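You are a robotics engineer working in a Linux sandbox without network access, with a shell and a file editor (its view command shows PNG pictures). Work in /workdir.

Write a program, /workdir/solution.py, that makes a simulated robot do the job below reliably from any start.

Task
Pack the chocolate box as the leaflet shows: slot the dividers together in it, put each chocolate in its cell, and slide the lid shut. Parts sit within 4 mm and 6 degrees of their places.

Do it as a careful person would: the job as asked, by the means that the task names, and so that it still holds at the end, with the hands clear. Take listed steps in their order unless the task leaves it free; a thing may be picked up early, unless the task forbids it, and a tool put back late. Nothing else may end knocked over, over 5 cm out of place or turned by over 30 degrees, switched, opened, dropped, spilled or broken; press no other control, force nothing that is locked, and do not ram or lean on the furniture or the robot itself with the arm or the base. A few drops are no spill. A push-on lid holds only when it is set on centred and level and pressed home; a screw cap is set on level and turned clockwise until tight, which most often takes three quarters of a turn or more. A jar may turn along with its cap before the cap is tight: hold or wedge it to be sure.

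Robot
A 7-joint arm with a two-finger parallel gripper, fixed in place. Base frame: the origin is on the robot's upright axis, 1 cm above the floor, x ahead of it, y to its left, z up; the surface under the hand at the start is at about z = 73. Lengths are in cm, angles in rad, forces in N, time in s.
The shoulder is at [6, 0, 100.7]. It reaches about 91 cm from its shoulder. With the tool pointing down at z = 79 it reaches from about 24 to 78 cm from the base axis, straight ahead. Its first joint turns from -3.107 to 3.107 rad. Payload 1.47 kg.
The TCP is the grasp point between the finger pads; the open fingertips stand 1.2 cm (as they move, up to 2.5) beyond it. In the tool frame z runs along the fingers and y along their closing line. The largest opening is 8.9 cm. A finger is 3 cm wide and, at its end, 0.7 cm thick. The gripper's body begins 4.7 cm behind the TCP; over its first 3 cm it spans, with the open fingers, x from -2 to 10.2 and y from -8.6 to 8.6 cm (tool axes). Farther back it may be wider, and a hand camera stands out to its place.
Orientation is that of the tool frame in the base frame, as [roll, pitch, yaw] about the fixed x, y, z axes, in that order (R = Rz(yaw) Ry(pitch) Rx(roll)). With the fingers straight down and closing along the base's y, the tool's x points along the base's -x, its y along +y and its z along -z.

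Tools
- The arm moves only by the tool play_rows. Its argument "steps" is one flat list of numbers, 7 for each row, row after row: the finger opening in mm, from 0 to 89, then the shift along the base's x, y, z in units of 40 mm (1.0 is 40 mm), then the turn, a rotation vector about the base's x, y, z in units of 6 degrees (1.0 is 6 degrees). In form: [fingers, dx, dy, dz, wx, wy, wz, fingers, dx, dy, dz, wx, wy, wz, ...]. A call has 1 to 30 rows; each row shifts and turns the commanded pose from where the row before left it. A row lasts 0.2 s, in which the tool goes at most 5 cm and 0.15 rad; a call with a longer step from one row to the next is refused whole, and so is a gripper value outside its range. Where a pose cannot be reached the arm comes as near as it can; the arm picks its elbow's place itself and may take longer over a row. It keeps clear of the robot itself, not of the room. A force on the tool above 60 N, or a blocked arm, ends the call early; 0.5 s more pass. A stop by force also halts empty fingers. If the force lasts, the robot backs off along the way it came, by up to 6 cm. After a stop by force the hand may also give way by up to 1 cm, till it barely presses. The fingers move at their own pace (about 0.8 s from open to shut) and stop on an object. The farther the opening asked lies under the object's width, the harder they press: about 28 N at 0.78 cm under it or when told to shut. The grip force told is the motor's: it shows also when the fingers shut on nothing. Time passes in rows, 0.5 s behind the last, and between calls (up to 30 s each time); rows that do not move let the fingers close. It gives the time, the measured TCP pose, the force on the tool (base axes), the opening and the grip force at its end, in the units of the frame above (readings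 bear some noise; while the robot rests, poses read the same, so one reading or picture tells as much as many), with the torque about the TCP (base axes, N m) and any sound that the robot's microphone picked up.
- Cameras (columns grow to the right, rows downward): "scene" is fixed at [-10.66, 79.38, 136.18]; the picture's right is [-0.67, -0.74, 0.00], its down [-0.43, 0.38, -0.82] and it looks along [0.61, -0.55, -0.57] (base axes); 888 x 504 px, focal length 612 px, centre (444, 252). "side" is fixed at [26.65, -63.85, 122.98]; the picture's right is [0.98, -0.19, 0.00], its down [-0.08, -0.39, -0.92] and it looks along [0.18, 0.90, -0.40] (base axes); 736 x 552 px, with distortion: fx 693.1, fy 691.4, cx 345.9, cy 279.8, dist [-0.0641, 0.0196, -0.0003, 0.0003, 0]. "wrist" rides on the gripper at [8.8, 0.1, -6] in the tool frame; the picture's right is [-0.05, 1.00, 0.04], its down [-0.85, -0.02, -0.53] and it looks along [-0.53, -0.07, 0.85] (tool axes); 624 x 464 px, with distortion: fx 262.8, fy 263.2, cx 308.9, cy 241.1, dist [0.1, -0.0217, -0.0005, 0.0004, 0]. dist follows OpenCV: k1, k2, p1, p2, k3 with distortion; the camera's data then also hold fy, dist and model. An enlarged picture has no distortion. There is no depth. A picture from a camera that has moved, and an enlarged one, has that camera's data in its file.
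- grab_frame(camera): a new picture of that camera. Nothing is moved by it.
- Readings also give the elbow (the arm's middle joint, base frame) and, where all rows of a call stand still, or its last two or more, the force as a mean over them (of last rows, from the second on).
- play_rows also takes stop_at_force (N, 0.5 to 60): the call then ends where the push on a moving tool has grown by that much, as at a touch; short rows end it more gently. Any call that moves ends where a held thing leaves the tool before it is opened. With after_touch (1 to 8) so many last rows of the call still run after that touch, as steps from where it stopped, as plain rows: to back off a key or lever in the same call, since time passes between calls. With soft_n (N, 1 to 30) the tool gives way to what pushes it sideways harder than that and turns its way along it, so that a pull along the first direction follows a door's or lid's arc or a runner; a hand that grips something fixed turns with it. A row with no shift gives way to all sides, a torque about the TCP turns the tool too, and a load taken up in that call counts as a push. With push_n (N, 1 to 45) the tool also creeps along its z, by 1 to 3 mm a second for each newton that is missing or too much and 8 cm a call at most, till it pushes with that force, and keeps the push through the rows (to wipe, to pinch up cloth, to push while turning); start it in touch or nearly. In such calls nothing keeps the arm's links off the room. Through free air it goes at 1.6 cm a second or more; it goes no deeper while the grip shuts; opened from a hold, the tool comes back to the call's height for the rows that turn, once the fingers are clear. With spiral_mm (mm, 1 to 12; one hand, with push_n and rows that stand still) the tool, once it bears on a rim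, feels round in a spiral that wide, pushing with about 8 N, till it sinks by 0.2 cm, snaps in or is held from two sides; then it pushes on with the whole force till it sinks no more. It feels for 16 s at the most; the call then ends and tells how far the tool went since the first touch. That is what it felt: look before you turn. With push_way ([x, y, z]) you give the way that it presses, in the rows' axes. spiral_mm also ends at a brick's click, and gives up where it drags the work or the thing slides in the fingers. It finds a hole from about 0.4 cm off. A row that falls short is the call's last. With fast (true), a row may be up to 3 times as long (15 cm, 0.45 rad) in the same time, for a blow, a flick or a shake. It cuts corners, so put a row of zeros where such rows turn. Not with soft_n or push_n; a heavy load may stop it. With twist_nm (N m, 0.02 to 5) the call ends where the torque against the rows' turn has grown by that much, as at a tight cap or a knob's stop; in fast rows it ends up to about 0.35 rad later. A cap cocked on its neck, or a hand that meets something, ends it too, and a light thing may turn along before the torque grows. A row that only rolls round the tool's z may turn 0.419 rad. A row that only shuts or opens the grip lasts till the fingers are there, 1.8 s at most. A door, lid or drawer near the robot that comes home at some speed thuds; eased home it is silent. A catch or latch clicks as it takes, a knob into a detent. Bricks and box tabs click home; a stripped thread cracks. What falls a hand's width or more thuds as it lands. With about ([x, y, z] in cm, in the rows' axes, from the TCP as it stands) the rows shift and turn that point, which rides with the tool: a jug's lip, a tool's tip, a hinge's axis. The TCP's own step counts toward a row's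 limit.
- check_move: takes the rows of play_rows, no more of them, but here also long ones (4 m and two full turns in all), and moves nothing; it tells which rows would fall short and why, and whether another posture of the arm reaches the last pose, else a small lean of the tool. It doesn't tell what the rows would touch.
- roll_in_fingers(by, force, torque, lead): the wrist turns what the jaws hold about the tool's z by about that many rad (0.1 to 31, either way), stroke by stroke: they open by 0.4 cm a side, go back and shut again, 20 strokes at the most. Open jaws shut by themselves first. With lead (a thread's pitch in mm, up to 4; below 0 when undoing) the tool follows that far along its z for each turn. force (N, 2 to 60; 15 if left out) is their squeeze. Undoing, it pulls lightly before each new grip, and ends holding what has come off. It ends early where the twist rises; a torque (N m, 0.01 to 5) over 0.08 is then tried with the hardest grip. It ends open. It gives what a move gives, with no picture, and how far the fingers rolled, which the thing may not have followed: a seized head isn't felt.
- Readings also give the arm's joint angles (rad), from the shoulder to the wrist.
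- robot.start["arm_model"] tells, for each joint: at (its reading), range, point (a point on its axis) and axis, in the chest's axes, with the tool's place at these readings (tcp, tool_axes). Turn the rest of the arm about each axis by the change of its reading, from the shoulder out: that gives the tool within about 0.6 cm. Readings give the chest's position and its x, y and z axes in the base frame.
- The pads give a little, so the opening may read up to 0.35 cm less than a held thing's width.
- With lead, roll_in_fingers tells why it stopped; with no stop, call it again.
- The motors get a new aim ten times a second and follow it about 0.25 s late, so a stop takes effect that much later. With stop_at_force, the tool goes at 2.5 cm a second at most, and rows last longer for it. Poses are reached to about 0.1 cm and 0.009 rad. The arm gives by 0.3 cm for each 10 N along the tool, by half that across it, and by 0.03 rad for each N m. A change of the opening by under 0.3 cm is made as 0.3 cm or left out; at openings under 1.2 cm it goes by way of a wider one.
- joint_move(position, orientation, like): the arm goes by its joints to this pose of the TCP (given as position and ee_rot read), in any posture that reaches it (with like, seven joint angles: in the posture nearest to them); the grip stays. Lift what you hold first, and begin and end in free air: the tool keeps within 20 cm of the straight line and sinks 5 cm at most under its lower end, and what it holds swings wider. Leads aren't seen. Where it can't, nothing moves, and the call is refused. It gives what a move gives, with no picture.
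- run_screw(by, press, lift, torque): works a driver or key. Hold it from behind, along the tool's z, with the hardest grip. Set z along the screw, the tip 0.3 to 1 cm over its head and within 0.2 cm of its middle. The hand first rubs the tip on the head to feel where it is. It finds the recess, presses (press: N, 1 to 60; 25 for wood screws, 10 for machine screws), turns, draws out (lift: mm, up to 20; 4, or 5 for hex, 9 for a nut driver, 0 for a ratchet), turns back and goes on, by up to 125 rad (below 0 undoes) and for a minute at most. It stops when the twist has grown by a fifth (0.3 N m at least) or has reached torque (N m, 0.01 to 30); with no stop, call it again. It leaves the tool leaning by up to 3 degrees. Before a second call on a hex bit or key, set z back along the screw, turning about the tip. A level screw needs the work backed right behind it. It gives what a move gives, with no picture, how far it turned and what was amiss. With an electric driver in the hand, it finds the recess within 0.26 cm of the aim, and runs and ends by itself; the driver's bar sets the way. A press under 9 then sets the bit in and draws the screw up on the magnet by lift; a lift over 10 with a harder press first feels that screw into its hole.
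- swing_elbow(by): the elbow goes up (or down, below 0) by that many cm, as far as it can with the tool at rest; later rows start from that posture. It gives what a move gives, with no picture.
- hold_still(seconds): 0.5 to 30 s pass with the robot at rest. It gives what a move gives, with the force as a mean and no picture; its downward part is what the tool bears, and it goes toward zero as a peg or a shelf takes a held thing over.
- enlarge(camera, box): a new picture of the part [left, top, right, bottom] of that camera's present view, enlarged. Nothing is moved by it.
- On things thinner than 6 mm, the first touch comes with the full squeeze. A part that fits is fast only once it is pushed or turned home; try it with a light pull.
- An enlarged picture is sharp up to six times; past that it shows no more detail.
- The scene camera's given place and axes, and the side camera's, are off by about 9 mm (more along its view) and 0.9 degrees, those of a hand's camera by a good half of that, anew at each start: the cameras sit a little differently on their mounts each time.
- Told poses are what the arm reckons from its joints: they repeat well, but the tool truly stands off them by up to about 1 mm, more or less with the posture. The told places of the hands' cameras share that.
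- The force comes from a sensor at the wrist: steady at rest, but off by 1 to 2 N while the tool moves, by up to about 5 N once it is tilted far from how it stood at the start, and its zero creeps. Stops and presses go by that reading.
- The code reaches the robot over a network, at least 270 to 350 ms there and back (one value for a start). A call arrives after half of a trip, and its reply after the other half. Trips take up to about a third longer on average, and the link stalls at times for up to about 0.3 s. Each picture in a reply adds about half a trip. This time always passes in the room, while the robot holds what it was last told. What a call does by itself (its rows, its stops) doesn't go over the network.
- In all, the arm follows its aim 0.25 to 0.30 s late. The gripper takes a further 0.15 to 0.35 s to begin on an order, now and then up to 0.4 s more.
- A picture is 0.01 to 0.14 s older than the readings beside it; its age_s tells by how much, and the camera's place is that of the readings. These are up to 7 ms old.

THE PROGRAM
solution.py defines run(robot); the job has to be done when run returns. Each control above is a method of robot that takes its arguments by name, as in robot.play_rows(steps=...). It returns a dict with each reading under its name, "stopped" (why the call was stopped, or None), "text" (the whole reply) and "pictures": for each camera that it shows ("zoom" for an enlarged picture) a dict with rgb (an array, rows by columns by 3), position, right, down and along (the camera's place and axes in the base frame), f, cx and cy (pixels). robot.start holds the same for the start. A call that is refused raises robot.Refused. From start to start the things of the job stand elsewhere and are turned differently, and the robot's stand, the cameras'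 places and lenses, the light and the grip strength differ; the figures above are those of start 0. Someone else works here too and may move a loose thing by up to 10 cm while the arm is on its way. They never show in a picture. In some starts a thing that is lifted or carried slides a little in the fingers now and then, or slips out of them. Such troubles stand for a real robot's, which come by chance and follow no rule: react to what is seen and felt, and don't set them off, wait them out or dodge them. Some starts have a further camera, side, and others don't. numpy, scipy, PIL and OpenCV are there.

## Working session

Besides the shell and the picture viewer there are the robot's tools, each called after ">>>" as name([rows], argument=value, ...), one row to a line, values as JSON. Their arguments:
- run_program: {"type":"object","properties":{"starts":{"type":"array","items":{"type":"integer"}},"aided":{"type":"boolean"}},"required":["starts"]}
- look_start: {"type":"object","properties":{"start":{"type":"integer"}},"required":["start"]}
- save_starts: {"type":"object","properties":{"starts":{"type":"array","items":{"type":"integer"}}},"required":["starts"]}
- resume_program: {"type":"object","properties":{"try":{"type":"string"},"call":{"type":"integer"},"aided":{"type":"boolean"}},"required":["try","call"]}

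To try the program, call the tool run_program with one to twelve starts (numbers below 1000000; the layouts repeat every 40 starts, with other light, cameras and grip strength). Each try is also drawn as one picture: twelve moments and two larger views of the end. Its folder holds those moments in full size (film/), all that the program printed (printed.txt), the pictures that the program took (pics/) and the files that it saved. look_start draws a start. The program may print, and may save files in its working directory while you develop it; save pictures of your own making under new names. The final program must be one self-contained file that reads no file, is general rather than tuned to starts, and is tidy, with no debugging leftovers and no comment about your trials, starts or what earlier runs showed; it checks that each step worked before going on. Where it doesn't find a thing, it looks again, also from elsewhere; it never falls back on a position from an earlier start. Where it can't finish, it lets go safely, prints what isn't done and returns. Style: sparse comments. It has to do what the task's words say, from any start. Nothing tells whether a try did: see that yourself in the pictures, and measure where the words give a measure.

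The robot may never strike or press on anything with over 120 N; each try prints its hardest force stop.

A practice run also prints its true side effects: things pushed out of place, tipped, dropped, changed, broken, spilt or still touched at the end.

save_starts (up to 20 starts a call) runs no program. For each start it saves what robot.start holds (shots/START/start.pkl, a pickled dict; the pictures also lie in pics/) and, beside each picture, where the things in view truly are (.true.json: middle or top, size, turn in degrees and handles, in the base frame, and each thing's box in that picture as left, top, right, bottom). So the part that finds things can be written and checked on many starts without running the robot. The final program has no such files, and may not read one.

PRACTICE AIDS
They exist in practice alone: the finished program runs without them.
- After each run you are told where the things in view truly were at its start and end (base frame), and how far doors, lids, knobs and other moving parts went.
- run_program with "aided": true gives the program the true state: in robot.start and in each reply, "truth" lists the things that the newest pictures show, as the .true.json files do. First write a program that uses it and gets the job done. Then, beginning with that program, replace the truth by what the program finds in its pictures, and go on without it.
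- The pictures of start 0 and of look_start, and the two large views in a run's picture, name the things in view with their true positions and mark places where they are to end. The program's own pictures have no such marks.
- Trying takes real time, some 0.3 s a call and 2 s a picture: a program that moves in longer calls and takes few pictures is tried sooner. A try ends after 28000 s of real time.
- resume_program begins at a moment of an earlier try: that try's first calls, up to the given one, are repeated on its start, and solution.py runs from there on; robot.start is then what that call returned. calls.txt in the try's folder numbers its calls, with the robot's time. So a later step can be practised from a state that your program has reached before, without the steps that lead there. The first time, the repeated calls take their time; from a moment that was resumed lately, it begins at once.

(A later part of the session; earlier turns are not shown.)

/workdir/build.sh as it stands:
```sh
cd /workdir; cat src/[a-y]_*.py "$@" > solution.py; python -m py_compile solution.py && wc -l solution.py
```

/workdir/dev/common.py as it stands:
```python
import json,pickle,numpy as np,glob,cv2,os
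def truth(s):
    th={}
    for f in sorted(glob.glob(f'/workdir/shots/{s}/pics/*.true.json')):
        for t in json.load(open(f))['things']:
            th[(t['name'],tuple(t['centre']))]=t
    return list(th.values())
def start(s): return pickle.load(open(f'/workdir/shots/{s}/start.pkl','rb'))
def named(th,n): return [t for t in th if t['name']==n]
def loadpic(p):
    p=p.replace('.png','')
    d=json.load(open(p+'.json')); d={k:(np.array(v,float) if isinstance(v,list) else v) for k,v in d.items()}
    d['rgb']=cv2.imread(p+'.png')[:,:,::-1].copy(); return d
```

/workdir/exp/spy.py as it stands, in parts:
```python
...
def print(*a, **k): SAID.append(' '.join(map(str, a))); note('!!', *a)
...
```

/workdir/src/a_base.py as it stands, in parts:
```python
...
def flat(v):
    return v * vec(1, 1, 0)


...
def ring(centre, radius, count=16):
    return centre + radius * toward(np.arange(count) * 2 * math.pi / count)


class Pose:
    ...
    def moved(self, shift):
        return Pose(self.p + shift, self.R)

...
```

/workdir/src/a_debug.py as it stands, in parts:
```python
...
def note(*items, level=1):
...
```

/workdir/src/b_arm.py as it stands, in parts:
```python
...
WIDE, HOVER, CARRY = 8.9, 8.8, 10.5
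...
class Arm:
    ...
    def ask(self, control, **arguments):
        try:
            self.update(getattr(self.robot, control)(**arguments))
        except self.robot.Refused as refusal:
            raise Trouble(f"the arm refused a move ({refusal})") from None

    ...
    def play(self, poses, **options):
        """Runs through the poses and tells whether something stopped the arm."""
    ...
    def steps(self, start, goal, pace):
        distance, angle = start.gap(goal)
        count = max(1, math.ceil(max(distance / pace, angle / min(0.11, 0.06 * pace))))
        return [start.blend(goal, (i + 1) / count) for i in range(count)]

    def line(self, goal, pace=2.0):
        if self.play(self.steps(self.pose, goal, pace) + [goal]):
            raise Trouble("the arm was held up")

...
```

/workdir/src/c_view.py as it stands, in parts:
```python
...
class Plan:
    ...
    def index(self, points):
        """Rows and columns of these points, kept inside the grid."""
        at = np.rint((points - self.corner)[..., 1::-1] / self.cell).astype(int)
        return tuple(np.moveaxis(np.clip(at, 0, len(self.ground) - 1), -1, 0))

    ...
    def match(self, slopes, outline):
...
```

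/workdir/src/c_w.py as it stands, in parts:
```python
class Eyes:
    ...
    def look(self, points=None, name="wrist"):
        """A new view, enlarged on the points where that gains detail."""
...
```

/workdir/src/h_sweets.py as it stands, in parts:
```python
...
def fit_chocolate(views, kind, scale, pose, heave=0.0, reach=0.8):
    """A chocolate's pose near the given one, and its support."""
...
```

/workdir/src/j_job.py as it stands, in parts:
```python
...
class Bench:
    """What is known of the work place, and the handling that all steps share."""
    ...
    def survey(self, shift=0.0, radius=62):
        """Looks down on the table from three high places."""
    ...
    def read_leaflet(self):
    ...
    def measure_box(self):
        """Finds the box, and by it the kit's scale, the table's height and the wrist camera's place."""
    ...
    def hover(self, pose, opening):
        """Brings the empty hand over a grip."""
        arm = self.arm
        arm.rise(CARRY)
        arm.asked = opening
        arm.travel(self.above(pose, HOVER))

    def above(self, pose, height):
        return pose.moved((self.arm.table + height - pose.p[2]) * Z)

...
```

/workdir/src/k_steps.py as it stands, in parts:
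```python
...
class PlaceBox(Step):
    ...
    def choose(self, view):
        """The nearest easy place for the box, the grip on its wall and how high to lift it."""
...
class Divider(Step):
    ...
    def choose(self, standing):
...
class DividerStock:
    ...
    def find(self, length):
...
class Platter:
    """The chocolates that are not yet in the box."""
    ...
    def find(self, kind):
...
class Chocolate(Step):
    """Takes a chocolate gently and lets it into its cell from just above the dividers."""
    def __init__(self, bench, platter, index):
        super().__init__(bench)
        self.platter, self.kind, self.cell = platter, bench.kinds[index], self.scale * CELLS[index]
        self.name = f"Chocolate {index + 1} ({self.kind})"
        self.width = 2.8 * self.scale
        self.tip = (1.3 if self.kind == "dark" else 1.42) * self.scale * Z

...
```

View /workdir/viz/m.png

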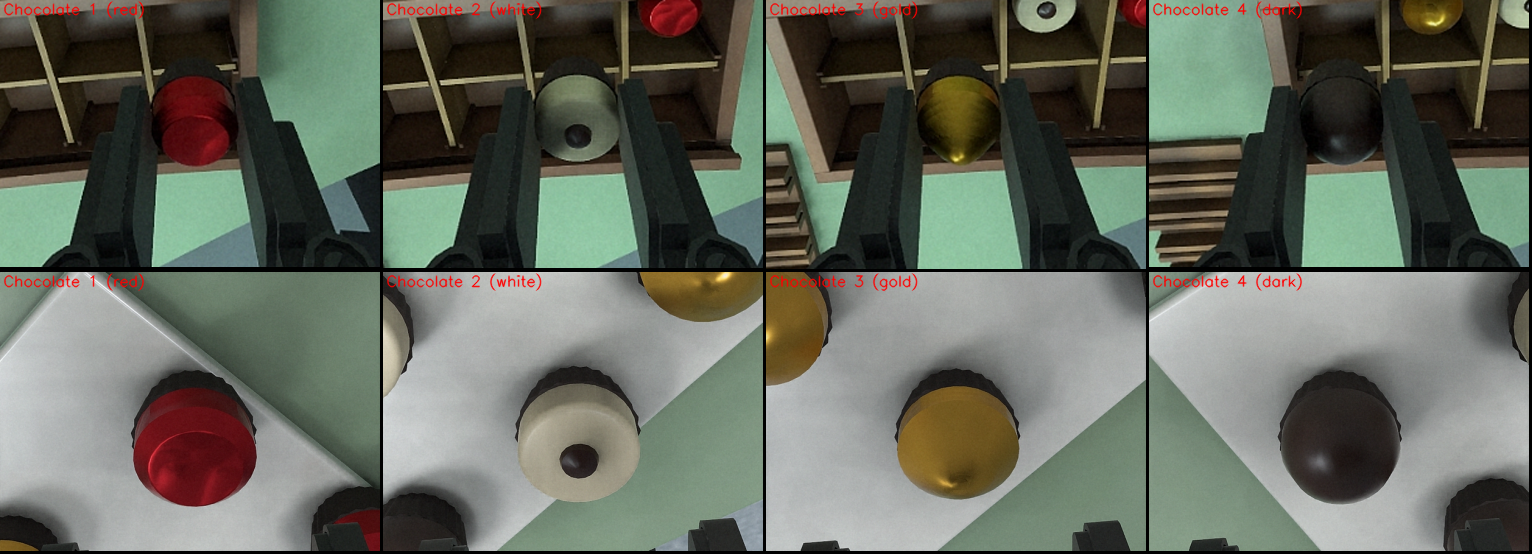

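```bash
cd /workdir; sed -i 's/(1.3 if self.kind == "dark" else 1.42)/(1.17 if self.kind == "dark" else 1.27)/' src/k_steps.py; cat > exp/drop3.py <<'E'


def run(robot):
    bench = Bench(robot); arm = bench.arm
    bench.survey(); bench.read_leaflet(); bench.measure_box()
    platter = Platter(bench); n = 0
    for kind in ('red', 'white', 'gold', 'dark'):
        c = Chocolate(bench, platter, bench.kinds.index(kind))
        part, grip = c.choose(platter.find(kind)); home = part
        bench.hover(part @ grip, c.width + 0.8); last = None
        for i in range(31):
            arm.asked = c.width + 0.8
            arm.line(bench.above(home @ grip, HOVER))
            part, score = fit_chocolate([bench.eyes.look(ring(part(Z), 4))], kind, bench.scale, part)
            if last: note('DROP', kind, last[0], score, (flat(part.p - last[1].p) @ last[1].R)[:2], last[2], mid)
            if i == 30 or score < 0.6: break
            mode = n % 5; n += 1
            g = grip.moved(-0.6 * Z) if mode == 4 else grip
            arm.line(part @ g, 1.0); arm.jaws(c.width - 0.4 + 0.08 * (mode == 4))
            off = flat(part.p - arm.pose.p) @ arm.pose.x * arm.pose.x
            arm.play(arm.steps(arm.pose, (home @ g).moved(4 * Z), 1.0) + arm.steps((home @ g).moved(4 * Z), (home @ grip).moved(2 * Z), 0.3))
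            last = mode, arm.pose.moved(off), arm.reply['finger_force']
            mid = [arm.opening - c.width]
            if mode in (0, 1, 2):
                arm.jaws(c.width + (-0.09, 0.03, 0.15)[mode]); mid += [arm.opening - c.width, arm.reply['finger_force']]
            if mode == 3:
                arm.ask('play_rows', steps=[float(v) for o in (-0.09, 0.22, 0.53, 0.84) for v in (10 * (c.width + o), 0, 0, 0, 0, 0, 0)])
            with suppress(Trouble): arm.jaws(c.width + 1.2)
    print('done')
_jaws = Arm.jaws
def jaws(self, o):
    with suppress(Slipped): _jaws(self, o)
Arm.jaws = jaws
E
bash build.sh exp/drop3.py exp/spy.py; cat > dev/t_drop3.py <<'E'
from lib import *
import re
M={}
for f in sorted(glob.glob('/workdir/runs/%s*/notes.txt'%sys.argv[1])):
    for x in open(f):
        m=re.match(r'#(\d+) DROP (\w+) (\d) (\S+) \[(\S+) (\S+)\] (\S+)(?: \[(.*)\])?',x)
        if m: M.setdefault(int(m[3]),[]).append((m[2],float(m[5]),float(m[6]),float(m[7]),[float(v) for v in (m[8] or '0').split()]))
for k,v in sorted(M.items()):
    r=np.array([math.hypot(a[1],a[2]) for a in v])
    print(k,len(v),'sdx %.3f sdy %.3f'%tuple(np.std([a[1:3] for a in v],0)),'mid',np.mean([a[4] for a in v],0),'max',np.max([a[4] for a in v],0),' '.join('%s%d'%(v[i][0][0],r[i]*100) for i in np.argsort(-r)[:12]))
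E
```

```text
1827 solution.py
```

>>> run_program(starts=[1,4,5,8], aided=true)

```text
start 1: the program ran to its end; ended at 1503 s after 869 calls; force stops 0; side effects: none; picture: runs/026_start1/film.png
truly, at the start (base frame, cm): chocolate box middle [50.6, 44.2, 75.8], turned 20.0 degrees; long divider middle [23.2, 67.3, 75.4], turned 39.0 degrees; short divider middle [25.6, 62.1, 75.4], turned -157.0 degrees; short divider middle [27.5, 57.3, 75.4], turned -152.0 degrees; short divider middle [27.3, 53.5, 75.4], turned -161.0 degrees; dark chocolate truffle middle [65.3, 13.4, 75.3], turned 28.0 degrees; gold foil praline middle [61.7, 18.6, 75.5], turned 67.0 degrees; white chocolate praline middle [58.3, 10.8, 75.1], turned -162.0 degrees; red foil praline middle [56.9, 14.7, 75.2], turned 118.0 degrees; white chocolate praline middle [66.4, 9.1, 75.1], turned 108.0 degrees; red foil praline middle [56.8, 23.7, 75.2], turned -135.0 degrees; dark chocolate truffle middle [60.9, 4.6, 75.3], turned 105.0 degrees; gold foil praline middle [53.7, 17.7, 75.5], turned 60.0 degrees; sliding lid middle [73.5, 23.6, 75.7], turned 110.0 degrees; chocolate platter middle [60.0, 13.9, 73.8], turned -51.0 degrees
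truly, at the end (base frame, cm): chocolate box middle [50.6, 44.2, 75.8], turned 20.0 degrees; long divider middle [23.2, 67.3, 75.4], turned 39.0 degrees; short divider middle [25.6, 62.1, 75.4], turned -157.0 degrees; short divider middle [27.5, 57.3, 75.4], turned -152.0 degrees; short divider middle [27.3, 53.5, 75.4], turned -161.0 degrees; dark chocolate truffle middle [65.3, 13.4, 75.3], turned 28.0 degrees; gold foil praline middle [61.7, 18.6, 75.5], turned 52.0 degrees; white chocolate praline middle [58.3, 10.8, 75.1], turned -162.0 degrees; red foil praline middle [56.9, 14.7, 75.2], turned 118.0 degrees; white chocolate praline middle [66.4, 9.0, 75.1], turned 99.0 degrees; red foil praline middle [56.9, 23.6, 75.2], turned -149.0 degrees; dark chocolate truffle middle [61.0, 4.6, 75.3], turned 110.0 degrees; gold foil praline middle [53.7, 17.7, 75.5], turned 60.0 degrees; sliding lid middle [73.5, 23.6, 75.7], turned 110.0 degrees; chocolate platter middle [60.0, 13.9, 73.8], turned -51.0 degrees; lid rest middle [74.4, 26.4, 74.1], turned -57.0 degrees
0 troubles; done

start 4: the program ran to its end; ended at 1495 s after 867 calls; force stops 0; side effects: none; picture: runs/026_start4/film.png
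truly, at the start (base frame, cm): chocolate box middle [39.6, 49.0, 75.5], turned 54.0 degrees; long divider middle [7.6, 60.8, 75.1], turned 40.0 degrees; short divider middle [10.3, 57.9, 75.1], turned -145.0 degrees; short divider middle [11.2, 54.7, 75.1], turned -145.0 degrees; short divider middle [13.6, 53.2, 75.1], turned 37.0 degrees; dark chocolate truffle middle [41.0, 29.4, 75.0], turned -73.0 degrees; gold foil praline middle [47.9, 34.2, 75.2], turned 20.0 degrees; white chocolate praline middle [45.2, 25.8, 74.8], turned -52.0 degrees; red foil praline middle [53.9, 16.3, 74.9], turned -115.0 degrees; white chocolate praline middle [59.9, 22.5, 74.8], turned 52.0 degrees; red foil praline middle [51.1, 31.7, 74.9], turned 104.0 degrees; dark chocolate truffle middle [50.7, 22.0, 75.0], turned 138.0 degrees; gold foil praline middle [55.5, 23.0, 75.2], turned 146.0 degrees; sliding lid middle [65.0, 33.2, 75.1], turned 34.0 degrees; chocolate platter middle [50.9, 25.1, 73.4], turned -45.0 degrees; lid rest middle [64.2, 35.8, 73.8], turned -30.0 degrees
truly, at the end (base frame, cm): chocolate box middle [39.6, 49.0, 75.5], turned 54.0 degrees; long divider middle [7.6, 60.8, 75.1], turned 40.0 degrees; short divider middle [10.3, 57.9, 75.1], turned -145.0 degrees; short divider middle [11.2, 54.7, 75.1], turned -145.0 degrees; short divider middle [13.6, 53.2, 75.1], turned 37.0 degrees; dark chocolate truffle middle [41.0, 29.5, 75.0], turned -73.0 degrees; gold foil praline middle [47.9, 34.2, 75.2], turned 20.0 degrees; white chocolate praline middle [45.3, 25.8, 74.8], turned -45.0 degrees; red foil praline middle [54.0, 16.4, 74.9], turned -130.0 degrees; white chocolate praline middle [59.9, 22.5, 74.8], turned 52.0 degrees; red foil praline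 middle [51.1, 31.7, 74.9], turned 104.0 degrees; dark chocolate truffle middle [50.6, 21.9, 75.0], turned 140.0 degrees; gold foil praline middle [55.6, 23.0, 75.2], turned 160.0 degrees; sliding lid middle [65.0, 33.2, 75.1], turned 35.0 degrees; chocolate platter middle [50.9, 25.1, 73.4], turned -45.0 degrees; lid rest middle [64.2, 35.8, 73.8], turned -30.0 degrees
0 troubles; done

start 5: the program ran to its end; ended at 1515 s after 891 calls; force stops 0; side effects: none; picture: runs/026_start5/film.png
truly, at the start (base frame, cm): chocolate box middle [25.0, 50.2, 76.4], turned 126.0 degrees; long divider middle [5.9, 72.4, 75.4], turned 55.0 degrees; short divider middle [13.6, 70.2, 76.0], turned -118.0 degrees; short divider middle [15.9, 69.1, 76.0], turned -118.0 degrees; short divider middle [17.9, 68.2, 76.0], turned -121.0 degrees; dark chocolate truffle middle [47.9, 9.5, 75.9], turned -1.0 degrees; gold foil praline middle [45.5, 21.9, 76.1], turned 88.0 degrees; white chocolate praline middle [39.7, 15.4, 75.7], turned -105.0 degrees; red foil praline middle [36.6, 18.2, 75.8], turned 4.0 degrees; white chocolate praline middle [44.4, 14.4, 75.7], turned -101.0 degrees; red foil praline middle [52.7, 14.2, 75.8], turned 20.0 degrees; dark chocolate truffle middle [38.7, 27.0, 75.9], turned -174.0 degrees; gold foil praline middle [49.1, 16.9, 76.1], turned 95.0 degrees; sliding lid middle [52.4, 36.6, 76.2], turned -48.0 degrees; chocolate platter middle [44.8, 17.2, 74.4], turned -37.0 degrees
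truly, at the end (base frame, cm): chocolate box middle [25.0, 50.2, 76.4], turned 126.0 degrees; long divider middle [5.9, 72.4, 75.4], turned 55.0 degrees; short divider middle [13.6, 70.2, 76.0], turned -118.0 degrees; short divider middle [15.9, 69.1, 76.0], turned -118.0 degrees; short divider middle [17.9, 68.2, 76.0], turned -121.0 degrees; dark chocolate truffle middle [48.0, 9.5, 75.9], turned 15.0 degrees; gold foil praline middle [45.7, 21.7, 76.1], turned 101.0 degrees; white chocolate praline middle [39.7, 15.4, 75.7], turned -105.0 degrees; red foil praline middle [36.6, 18.3, 75.8], turned 4.0 degrees; white chocolate praline middle [44.3, 14.5, 75.7], turned -93.0 degrees; red foil praline middle [52.6, 14.3, 75.8], turned 21.0 degrees; dark chocolate truffle middle [38.7, 27.0, 75.9], turned -174.0 degrees; gold foil praline middle [49.1, 16.9, 76.1], turned 95.0 degrees; sliding lid middle [52.4, 36.6, 76.2], turned -48.0 degrees; chocolate platter middle [44.8, 17.2, 74.4], turned -37.0 degrees; lid rest middle [55.6, 41.2, 74.6], turned -97.0 degrees
0 troubles; done

start 8: the program ran to its end; ended at 896 s after 509 calls; force stops 0; side effects: the hand isn't clear of cb gold0; picture: runs/026_start8/film.png
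truly, at the start (base frame, cm): chocolate box middle [24.9, 54.3, 76.7], turned 21.0 degrees; long divider middle [-2.5, 70.1, 76.3], turned 47.0 degrees; short divider middle [-1.5, 68.2, 76.3], turned -136.0 degrees; short divider middle [0.1, 66.4, 76.3], turned -136.0 degrees; short divider middle [4.3, 61.2, 76.3], turned -133.0 degrees; dark chocolate truffle middle [37.3, 29.9, 76.2], turned 104.0 degrees; gold foil praline middle [49.4, 23.8, 76.4], turned -28.0 degrees; white chocolate praline middle [41.5, 26.5, 76.0], turned 149.0 degrees; red foil praline middle [54.4, 19.2, 76.1], turned -111.0 degrees; white chocolate praline middle [56.6, 22.8, 76.0], turned -174.0 degrees; red foil praline middle [46.5, 30.8, 76.1], turned 107.0 degrees; dark chocolate truffle middle [42.2, 36.8, 76.2], turned 8.0 degrees; gold foil praline middle [53.4, 26.9, 76.4], turned 84.0 degrees; sliding lid middle [59.6, 47.0, 76.5], turned -75.0 degrees; divider block middle [-0.2, 66.9, 75.1], turned -46.0 degrees
truly, at the end (base frame, cm): chocolate box middle [24.9, 54.3, 76.7], turned 21.0 degrees; long divider middle [-2.5, 70.1, 76.3], turned 47.0 degrees; short divider middle [-1.5, 68.2, 76.3], turned -136.0 degrees; short divider middle [0.1, 66.4, 76.3], turned -136.0 degrees; short divider middle [4.3, 61.2, 76.3], turned -133.0 degrees; dark chocolate truffle middle [37.3, 29.9, 76.2], turned 104.0 degrees; gold foil praline middle [49.8, 23.5, 76.4], turned -39.0 degrees; white chocolate praline middle [41.7, 26.5, 76.0], turned 135.0 degrees; red foil praline middle [54.4, 19.2, 76.1], turned -111.0 degrees; white chocolate praline middle [56.6, 22.8, 76.0], turned -175.0 degrees; red foil praline middle [46.5, 30.9, 76.1], turned 103.0 degrees; dark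 chocolate truffle middle [42.2, 36.8, 76.2], turned 8.0 degrees; gold foil praline middle [53.5, 26.9, 76.4], turned 84.0 degrees; sliding lid middle [59.6, 47.0, 76.5], turned -75.0 degrees; chocolate platter middle [47.7, 27.4, 74.7], turned -39.0 degrees; lid rest middle [55.6, 48.2, 75.0], turned -52.0 degrees
0 troubles; Traceback (most recent call last):
  File "solution.py", line 1824, in run
    try: real_run(Spy(robot))
         ~~~~~~~~^^^^^^^^^^^^
  File "solution.py", line 1780, in run
    arm.play(arm.steps(arm.pose, (home @ g).moved(4 * Z), 1.0) + arm.steps((home @ g).moved(4 * Z), (home @ grip).moved(2 * Z), 0.3))
    ~~~~~~~~^^^^^^^^^^^^^^^^^^^^^^^^^^^^^^^^^^^^^^^^^^^^^^^^^^^^^^^^^^^^^^^^^^^^^^^^^^^^^^^^^^^^^^^^^^^^^^^^^^^^^^^^^^^^^^^^^^^^^^^^^
  File "solution.py", line 275, in play
    raise Slipped("the part slipped out of the fingers")
<run_path>.Slipped: the part slipped out of the fingers
```

```bash
cd /workdir/dev; python t_drop3.py 023; python t_drop3.py 026
```

```text
0 80 sdx 0.046 sdy 0.097 mid [0.] max [0.] g30 d29 g26 w26 g25 d23 w22 g21 g20 d19 d15 r15
1 80 sdx 0.064 sdy 0.119 mid [0.] max [0.] g40 r37 d37 g35 w33 d31 r27 g24 g23 r22 g21 w20
2 80 sdx 0.047 sdy 0.100 mid [0.] max [0.] w33 g30 r30 g29 r29 g26 d18 g18 g17 d16 w14 r14
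3 80 sdx 0.052 sdy 0.094 mid [0.] max [0.] g31 r28 g27 r26 d24 d22 g21 g21 g18 g18 g16 d15
4 80 sdx 0.047 sdy 0.078 mid [0.] max [0.] d39 g28 d19 r18 w15 g15 r14 g14 g14 r14 d13 r11
0 86 sdx 0.057 sdy 0.095 mid [-0.142 -0.133  5.2  ] max [-0.05  0.03  8.1 ] w39 g36 r33 d32 g25 r23 r21 g19 g16 g16 g15 d13
1 86 sdx 0.068 sdy 0.097 mid [-0.139  0.059  1.174] max [-0.05  0.26  8.5 ] g34 r31 w26 r25 g24 r24 w24 w22 d22 r21 w21 w21
2 86 sdx 0.054 sdy 0.095 mid [-0.144  0.142  0.049] max [-0.05  0.19  0.1 ] w42 r35 g31 r25 g19 d18 r17 r17 w17 g15 g14 d13
3 85 sdx 0.056 sdy 0.089 mid [-0.146] max [-0.05] w40 w23 w23 r21 d20 g19 w19 g18 w17 g16 g15 g15
4 85 sdx 0.065 sdy 0.192 mid [-0.086] max [0.04] r89 d66 w61 w56 w45 r45 g41 w41 w35 d33 g30 w30
```

```bash
cd /workdir; cat > exp/drop4.py <<'E'


def run(robot):
    bench = Bench(robot); arm = bench.arm
    bench.survey(); bench.read_leaflet(); bench.measure_box()
    platter = Platter(bench); rng = np.random.default_rng(int(bench.box.p[0] * 100))
    for kind in ('red', 'white', 'gold', 'dark'):
        c = Chocolate(bench, platter, bench.kinds.index(kind))
        part, grip = c.choose(platter.find(kind)); home = part
        bench.hover(part @ grip, c.width + 0.8); last = None
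        for i in range(71):
            arm.asked = c.width + 0.8
            arm.line(bench.above(home @ grip, HOVER))
            part, score = fit_chocolate([bench.eyes.look(ring(part(Z), 4))], kind, bench.scale, part)
            if last: note('DROP', kind, score, *(flat(part.p - last[0].p) @ last[0].R)[:2], *last[1:])
            if i == 70 or score < 0.6: break
            up, drop = rng.uniform(0, 0.75), (1.1, 3.0)[i % 2]
            g = grip.moved(up * Z)
            arm.line(part @ g, 1.0); arm.jaws(c.width - 0.4); f0 = arm.reply['finger_force']
            up = arm.pose.p[2] - (part @ grip).p[2]; g = grip.moved(up * Z)
            off = flat(part.p - arm.pose.p) @ arm.pose.x * arm.pose.x
            with suppress(Slipped): arm.play(arm.steps(arm.pose, (home @ g).moved(drop * Z), 0.6))
            last = arm.pose.moved(off), (up + c.tip[2]) / bench.scale, drop, f0, arm.reply['finger_force'], arm.opening - c.width
            with suppress(Trouble): arm.jaws(c.width + 1.2)
    print('done')
E
bash build.sh exp/drop4.py exp/spy.py; cat > dev/t_drop4.py <<'E'
from lib import *
R={}
for f in sorted(glob.glob('/workdir/runs/%s*/notes.txt'%sys.argv[1])):
    for x in open(f):
        w=x.split()
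        if len(w)>2 and w[1]=='DROP': R.setdefault(w[2],[]).append([float(v) for v in w[3:]])
for k,v in R.items():
    v=np.array(v); print(k,len(v))
    for lo in np.arange(1.1,2.1,0.15):
        a=v[(v[:,3]>=lo)&(v[:,3]<lo+.15)]
        if not len(a): continue
        h=a[a[:,6]>1.5]; s=''
        for d in sorted(set(v[:,4])):
            r=np.sort(np.hypot(*h[h[:,4]==d][:,1:3].T))[::-1]; s+=' | %.1f n%d: '%(d,len(r))+' '.join('%d'%(100*q) for q in r[:6])
        print('  %.2f held %d/%d f %.1f %.1f'%(lo,len(h),len(a),a[:,5].mean(),a[:,6].mean()),s)
E
```

```text
1819 solution.py
```

>>> run_program(starts=[1,4,5], aided=true)

```text
start 1: the program ran to its end; ended at 2415 s after 1601 calls; force stops 0; side effects: none; picture: runs/027_start1/film.png
truly, at the start (base frame, cm): chocolate box middle [50.6, 44.2, 75.8], turned 20.0 degrees; long divider middle [23.2, 67.3, 75.4], turned 39.0 degrees; short divider middle [25.6, 62.1, 75.4], turned -157.0 degrees; short divider middle [27.5, 57.3, 75.4], turned -152.0 degrees; short divider middle [27.3, 53.5, 75.4], turned -161.0 degrees; dark chocolate truffle middle [65.3, 13.4, 75.3], turned 28.0 degrees; gold foil praline middle [61.7, 18.6, 75.5], turned 67.0 degrees; white chocolate praline middle [58.3, 10.8, 75.1], turned -162.0 degrees; red foil praline middle [56.9, 14.7, 75.2], turned 118.0 degrees; white chocolate praline middle [66.4, 9.1, 75.1], turned 108.0 degrees; red foil praline middle [56.8, 23.7, 75.2], turned -135.0 degrees; dark chocolate truffle middle [60.9, 4.6, 75.3], turned 105.0 degrees; gold foil praline middle [53.7, 17.7, 75.5], turned 60.0 degrees; sliding lid middle [73.5, 23.6, 75.7], turned 110.0 degrees; chocolate platter middle [60.0, 13.9, 73.8],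 turned -51.0 degrees
truly, at the end (base frame, cm): chocolate box middle [50.6, 44.2, 75.8], turned 20.0 degrees; long divider middle [23.2, 67.3, 75.4], turned 39.0 degrees; short divider middle [25.6, 62.1, 75.4], turned -157.0 degrees; short divider middle [27.5, 57.3, 75.4], turned -152.0 degrees; short divider middle [27.3, 53.5, 75.4], turned -161.0 degrees; dark chocolate truffle middle [65.3, 13.4, 75.3], turned 28.0 degrees; gold foil praline middle [62.5, 16.9, 75.5], turned 37.0 degrees; white chocolate praline middle [58.3, 10.8, 75.1], turned -162.0 degrees; red foil praline middle [56.9, 14.7, 75.2], turned 118.0 degrees; white chocolate praline middle [66.4, 8.9, 75.1], turned 99.0 degrees; red foil praline middle [56.8, 23.6, 75.2], turned -149.0 degrees; dark chocolate truffle middle [61.0, 4.5, 75.3], turned 110.0 degrees; gold foil praline middle [53.7, 17.7, 75.5], turned 60.0 degrees; sliding lid middle [73.5, 23.6, 75.7], turned 110.0 degrees; chocolate platter middle [60.0, 13.9, 73.8], turned -51.0 degrees; lid rest middle [74.4, 26.4, 74.1], turned -57.0 degrees
0 troubles; done

start 4: the program ran to its end; ended at 502 s after 329 calls; force stops 0; side effects: cb red0 is still touched; picture: runs/027_start4/film.png
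truly, at the start (base frame, cm): chocolate box middle [39.6, 49.0, 75.5], turned 54.0 degrees; long divider middle [7.6, 60.8, 75.1], turned 40.0 degrees; short divider middle [10.3, 57.9, 75.1], turned -145.0 degrees; short divider middle [11.2, 54.7, 75.1], turned -145.0 degrees; short divider middle [13.6, 53.2, 75.1], turned 37.0 degrees; dark chocolate truffle middle [41.0, 29.4, 75.0], turned -73.0 degrees; gold foil praline middle [47.9, 34.2, 75.2], turned 20.0 degrees; white chocolate praline middle [45.2, 25.8, 74.8], turned -52.0 degrees; red foil praline middle [53.9, 16.3, 74.9], turned -115.0 degrees; white chocolate praline middle [59.9, 22.5, 74.8], turned 52.0 degrees; red foil praline middle [51.1, 31.7, 74.9], turned 104.0 degrees; dark chocolate truffle middle [50.7, 22.0, 75.0], turned 138.0 degrees; gold foil praline middle [55.5, 23.0, 75.2], turned 146.0 degrees; sliding lid middle [65.0, 33.2, 75.1], turned 34.0 degrees; chocolate platter middle [50.9, 25.1, 73.4], turned -45.0 degrees; lid rest middle [64.2, 35.8, 73.8], turned -30.0 degrees
truly, at the end (base frame, cm): chocolate box middle [39.6, 49.0, 75.5], turned 54.0 degrees; long divider middle [7.6, 60.8, 75.1], turned 40.0 degrees; short divider middle [10.3, 57.9, 75.1], turned -145.0 degrees; short divider middle [11.2, 54.7, 75.1], turned -145.0 degrees; short divider middle [13.6, 53.2, 75.1], turned 37.0 degrees; dark chocolate truffle middle [41.0, 29.4, 75.0], turned -73.0 degrees; gold foil praline middle [47.9, 34.2, 75.2], turned 20.0 degrees; white chocolate praline middle [45.2, 25.8, 74.8], turned -52.0 degrees; red foil praline middle [53.9, 16.7, 74.9], turned -129.0 degrees; white chocolate praline middle [59.9, 22.5, 74.8], turned 52.0 degrees; red foil praline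 middle [51.1, 31.7, 74.9], turned 104.0 degrees; dark chocolate truffle middle [50.7, 22.0, 75.0], turned 138.0 degrees; gold foil praline middle [55.5, 23.0, 75.2], turned 146.0 degrees; sliding lid middle [65.0, 33.2, 75.1], turned 34.0 degrees; chocolate platter middle [50.9, 25.1, 73.4], turned -45.0 degrees; lid rest middle [64.2, 35.8, 73.8], turned -30.0 degrees
0 troubles; Traceback (most recent call last):
  File "solution.py", line 1816, in run
    try: real_run(Spy(robot))
         ~~~~~~~~^^^^^^^^^^^^
  File "solution.py", line 1778, in run
    arm.line(part @ g, 1.0); arm.jaws(c.width - 0.4); f0 = arm.reply['finger_force']
                             ~~~~~~~~^^^^^^^^^^^^^^^
  File "solution.py", line 309, in jaws
    self.play([self.pose])
    ~~~~~~~~~^^^^^^^^^^^^^
  File "solution.py", line 275, in play
    raise Slipped("the part slipped out of the fingers")
<run_path>.Slipped: the part slipped out of the fingers

start 5: the program ran to its end; ended at 1557 s after 1049 calls; force stops 0; side effects: cb gold0 is still touched; picture: runs/027_start5/film.png
truly, at the start (base frame, cm): chocolate box middle [25.0, 50.2, 76.4], turned 126.0 degrees; long divider middle [5.9, 72.4, 75.4], turned 55.0 degrees; short divider middle [13.6, 70.2, 76.0], turned -118.0 degrees; short divider middle [15.9, 69.1, 76.0], turned -118.0 degrees; short divider middle [17.9, 68.2, 76.0], turned -121.0 degrees; dark chocolate truffle middle [47.9, 9.5, 75.9], turned -1.0 degrees; gold foil praline middle [45.5, 21.9, 76.1], turned 88.0 degrees; white chocolate praline middle [39.7, 15.4, 75.7], turned -105.0 degrees; red foil praline middle [36.6, 18.2, 75.8], turned 4.0 degrees; white chocolate praline middle [44.4, 14.4, 75.7], turned -101.0 degrees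; red foil praline middle [52.7, 14.2, 75.8], turned 20.0 degrees; dark chocolate truffle middle [38.7, 27.0, 75.9], turned -174.0 degrees; gold foil praline middle [49.1, 16.9, 76.1], turned 95.0 degrees; sliding lid middle [52.4, 36.6, 76.2], turned -48.0 degrees; chocolate platter middle [44.8, 17.2, 74.4], turned -37.0 degrees
truly, at the end (base frame, cm): chocolate box middle [25.0, 50.2, 76.4], turned 126.0 degrees; long divider middle [5.9, 72.4, 75.4], turned 55.0 degrees; short divider middle [13.6, 70.2, 76.0], turned -118.0 degrees; short divider middle [15.9, 69.1, 76.0], turned -118.0 degrees; short divider middle [17.9, 68.2, 76.0], turned -121.0 degrees; dark chocolate truffle middle [48.0, 9.6, 75.9], turned 0.0 degrees; gold foil praline middle [45.7, 21.9, 76.1], turned 90.0 degrees; white chocolate praline middle [40.1, 15.6, 75.7], turned -123.0 degrees; red foil praline middle [36.7, 18.4, 75.8], turned 4.0 degrees; white chocolate praline middle [44.5, 14.5, 75.7], turned -100.0 degrees; red foil praline middle [52.8, 14.2, 75.8], turned 21.0 degrees; dark chocolate truffle middle [38.8, 27.1, 75.9], turned -173.0 degrees; gold foil praline middle [46.4, 18.2, 76.1], turned 100.0 degrees; sliding lid middle [52.4, 36.6, 76.2], turned -48.0 degrees; chocolate platter middle [44.9, 17.4, 74.4], turned -37.0 degrees; lid rest middle [55.6, 41.2, 74.6], turned -97.0 degrees
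0 troubles; Traceback (most recent call last):
  File "solution.py", line 1816, in run
    try: real_run(Spy(robot))
         ~~~~~~~~^^^^^^^^^^^^
  File "solution.py", line 1778, in run
    arm.line(part @ g, 1.0); arm.jaws(c.width - 0.4); f0 = arm.reply['finger_force']
                             ~~~~~~~~^^^^^^^^^^^^^^^
  File "solution.py", line 309, in jaws
    self.play([self.pose])
    ~~~~~~~~~^^^^^^^^^^^^^
  File "solution.py", line 275, in play
    raise Slipped("the part slipped out of the fingers")
<run_path>.Slipped: the part slipped out of the fingers
```

```bash
cd /workdir/dev; python t_drop4.py 027
```

```text
red 190
  1.10 held 3/3 f 5.9 6.0  | 1.1 n0:  | 3.0 n3: 27 6 5
  1.25 held 28/28 f 6.1 6.3  | 1.1 n12: 9 7 6 5 5 5 | 3.0 n16: 43 36 33 32 32 32
  1.40 held 39/39 f 5.8 5.7  | 1.1 n17: 18 18 14 12 11 10 | 3.0 n22: 59 54 30 26 19 15
  1.55 held 31/31 f 5.7 5.5  | 1.1 n15: 15 13 9 7 7 6 | 3.0 n16: 41 39 27 19 19 18
  1.70 held 44/44 f 4.7 4.6  | 1.1 n21: 41 26 22 21 21 15 | 3.0 n23: 88 84 58 57 46 43
  1.85 held 16/33 f 1.9 1.8  | 1.1 n8: 9 7 7 5 4 3 | 3.0 n8: 22 17 17 4 4 3
  2.00 held 0/12 f 0.3 0.1  | 1.1 n0:  | 3.0 n0: 
white 140
  1.10 held 1/1 f 8.5 8.6  | 1.1 n0:  | 3.0 n1: 32
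  1.25 held 31/31 f 6.0 6.0  | 1.1 n20: 26 13 12 10 9 8 | 3.0 n11: 18 17 11 9 6 6
  1.40 held 27/27 f 5.5 5.5  | 1.1 n12: 21 8 8 8 7 7 | 3.0 n15: 35 32 23 21 13 9
  1.55 held 20/20 f 5.3 5.3  | 1.1 n9: 17 12 7 7 5 5 | 3.0 n11: 18 14 10 9 8 8
  1.70 held 26/26 f 5.1 5.2  | 1.1 n13: 24 15 9 7 7 7 | 3.0 n13: 36 25 23 19 19 16
  1.85 held 1/7 f 0.8 0.7  | 1.1 n0:  | 3.0 n1: 3
  2.00 held 0/28 f 0.3 0.1  | 1.1 n0:  | 3.0 n0: 
gold 75
  1.25 held 10/10 f 5.2 5.2  | 1.1 n4: 15 11 9 7 | 3.0 n6: 36 17 5 4 3 1
  1.40 held 17/17 f 5.3 5.3  | 1.1 n7: 15 11 9 9 5 1 | 3.0 n10: 99 37 16 14 10 10
  1.55 held 15/15 f 3.8 3.8  | 1.1 n9: 22 14 10 8 6 5 | 3.0 n6: 57 28 24 21 9 6
  1.70 held 5/15 f 1.1 1.0  | 1.1 n2: 7 3 | 3.0 n3: 18 3 0
  1.85 held 0/13 f 0.1 0.1  | 1.1 n0:  | 3.0 n0: 
  2.00 held 0/5 f 0.0 0.1  | 1.1 n0:  | 3.0 n0: 
dark 70
  1.10 held 5/5 f 5.1 5.2  | 1.1 n3: 13 4 2 | 3.0 n2: 22 2
  1.25 held 14/14 f 4.4 4.5  | 1.1 n8: 8 7 6 5 4 4 | 3.0 n6: 18 12 6 3 3 1
  1.40 held 13/13 f 3.9 3.9  | 1.1 n5: 9 9 7 4 2 | 3.0 n8: 23 21 10 8 5 5
  1.55 held 8/16 f 2.2 1.6  | 1.1 n6: 7 7 4 4 2 0 | 3.0 n2: 3 2
  1.70 held 1/15 f 0.5 0.6  | 1.1 n0:  | 3.0 n1: 4
  1.85 held 0/6 f 0.1 0.1  | 1.1 n0:  | 3.0 n0: 
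  2.00 held 0/1 f 0.0 0.1  | 1.1 n0:  | 3.0 n0: 
```

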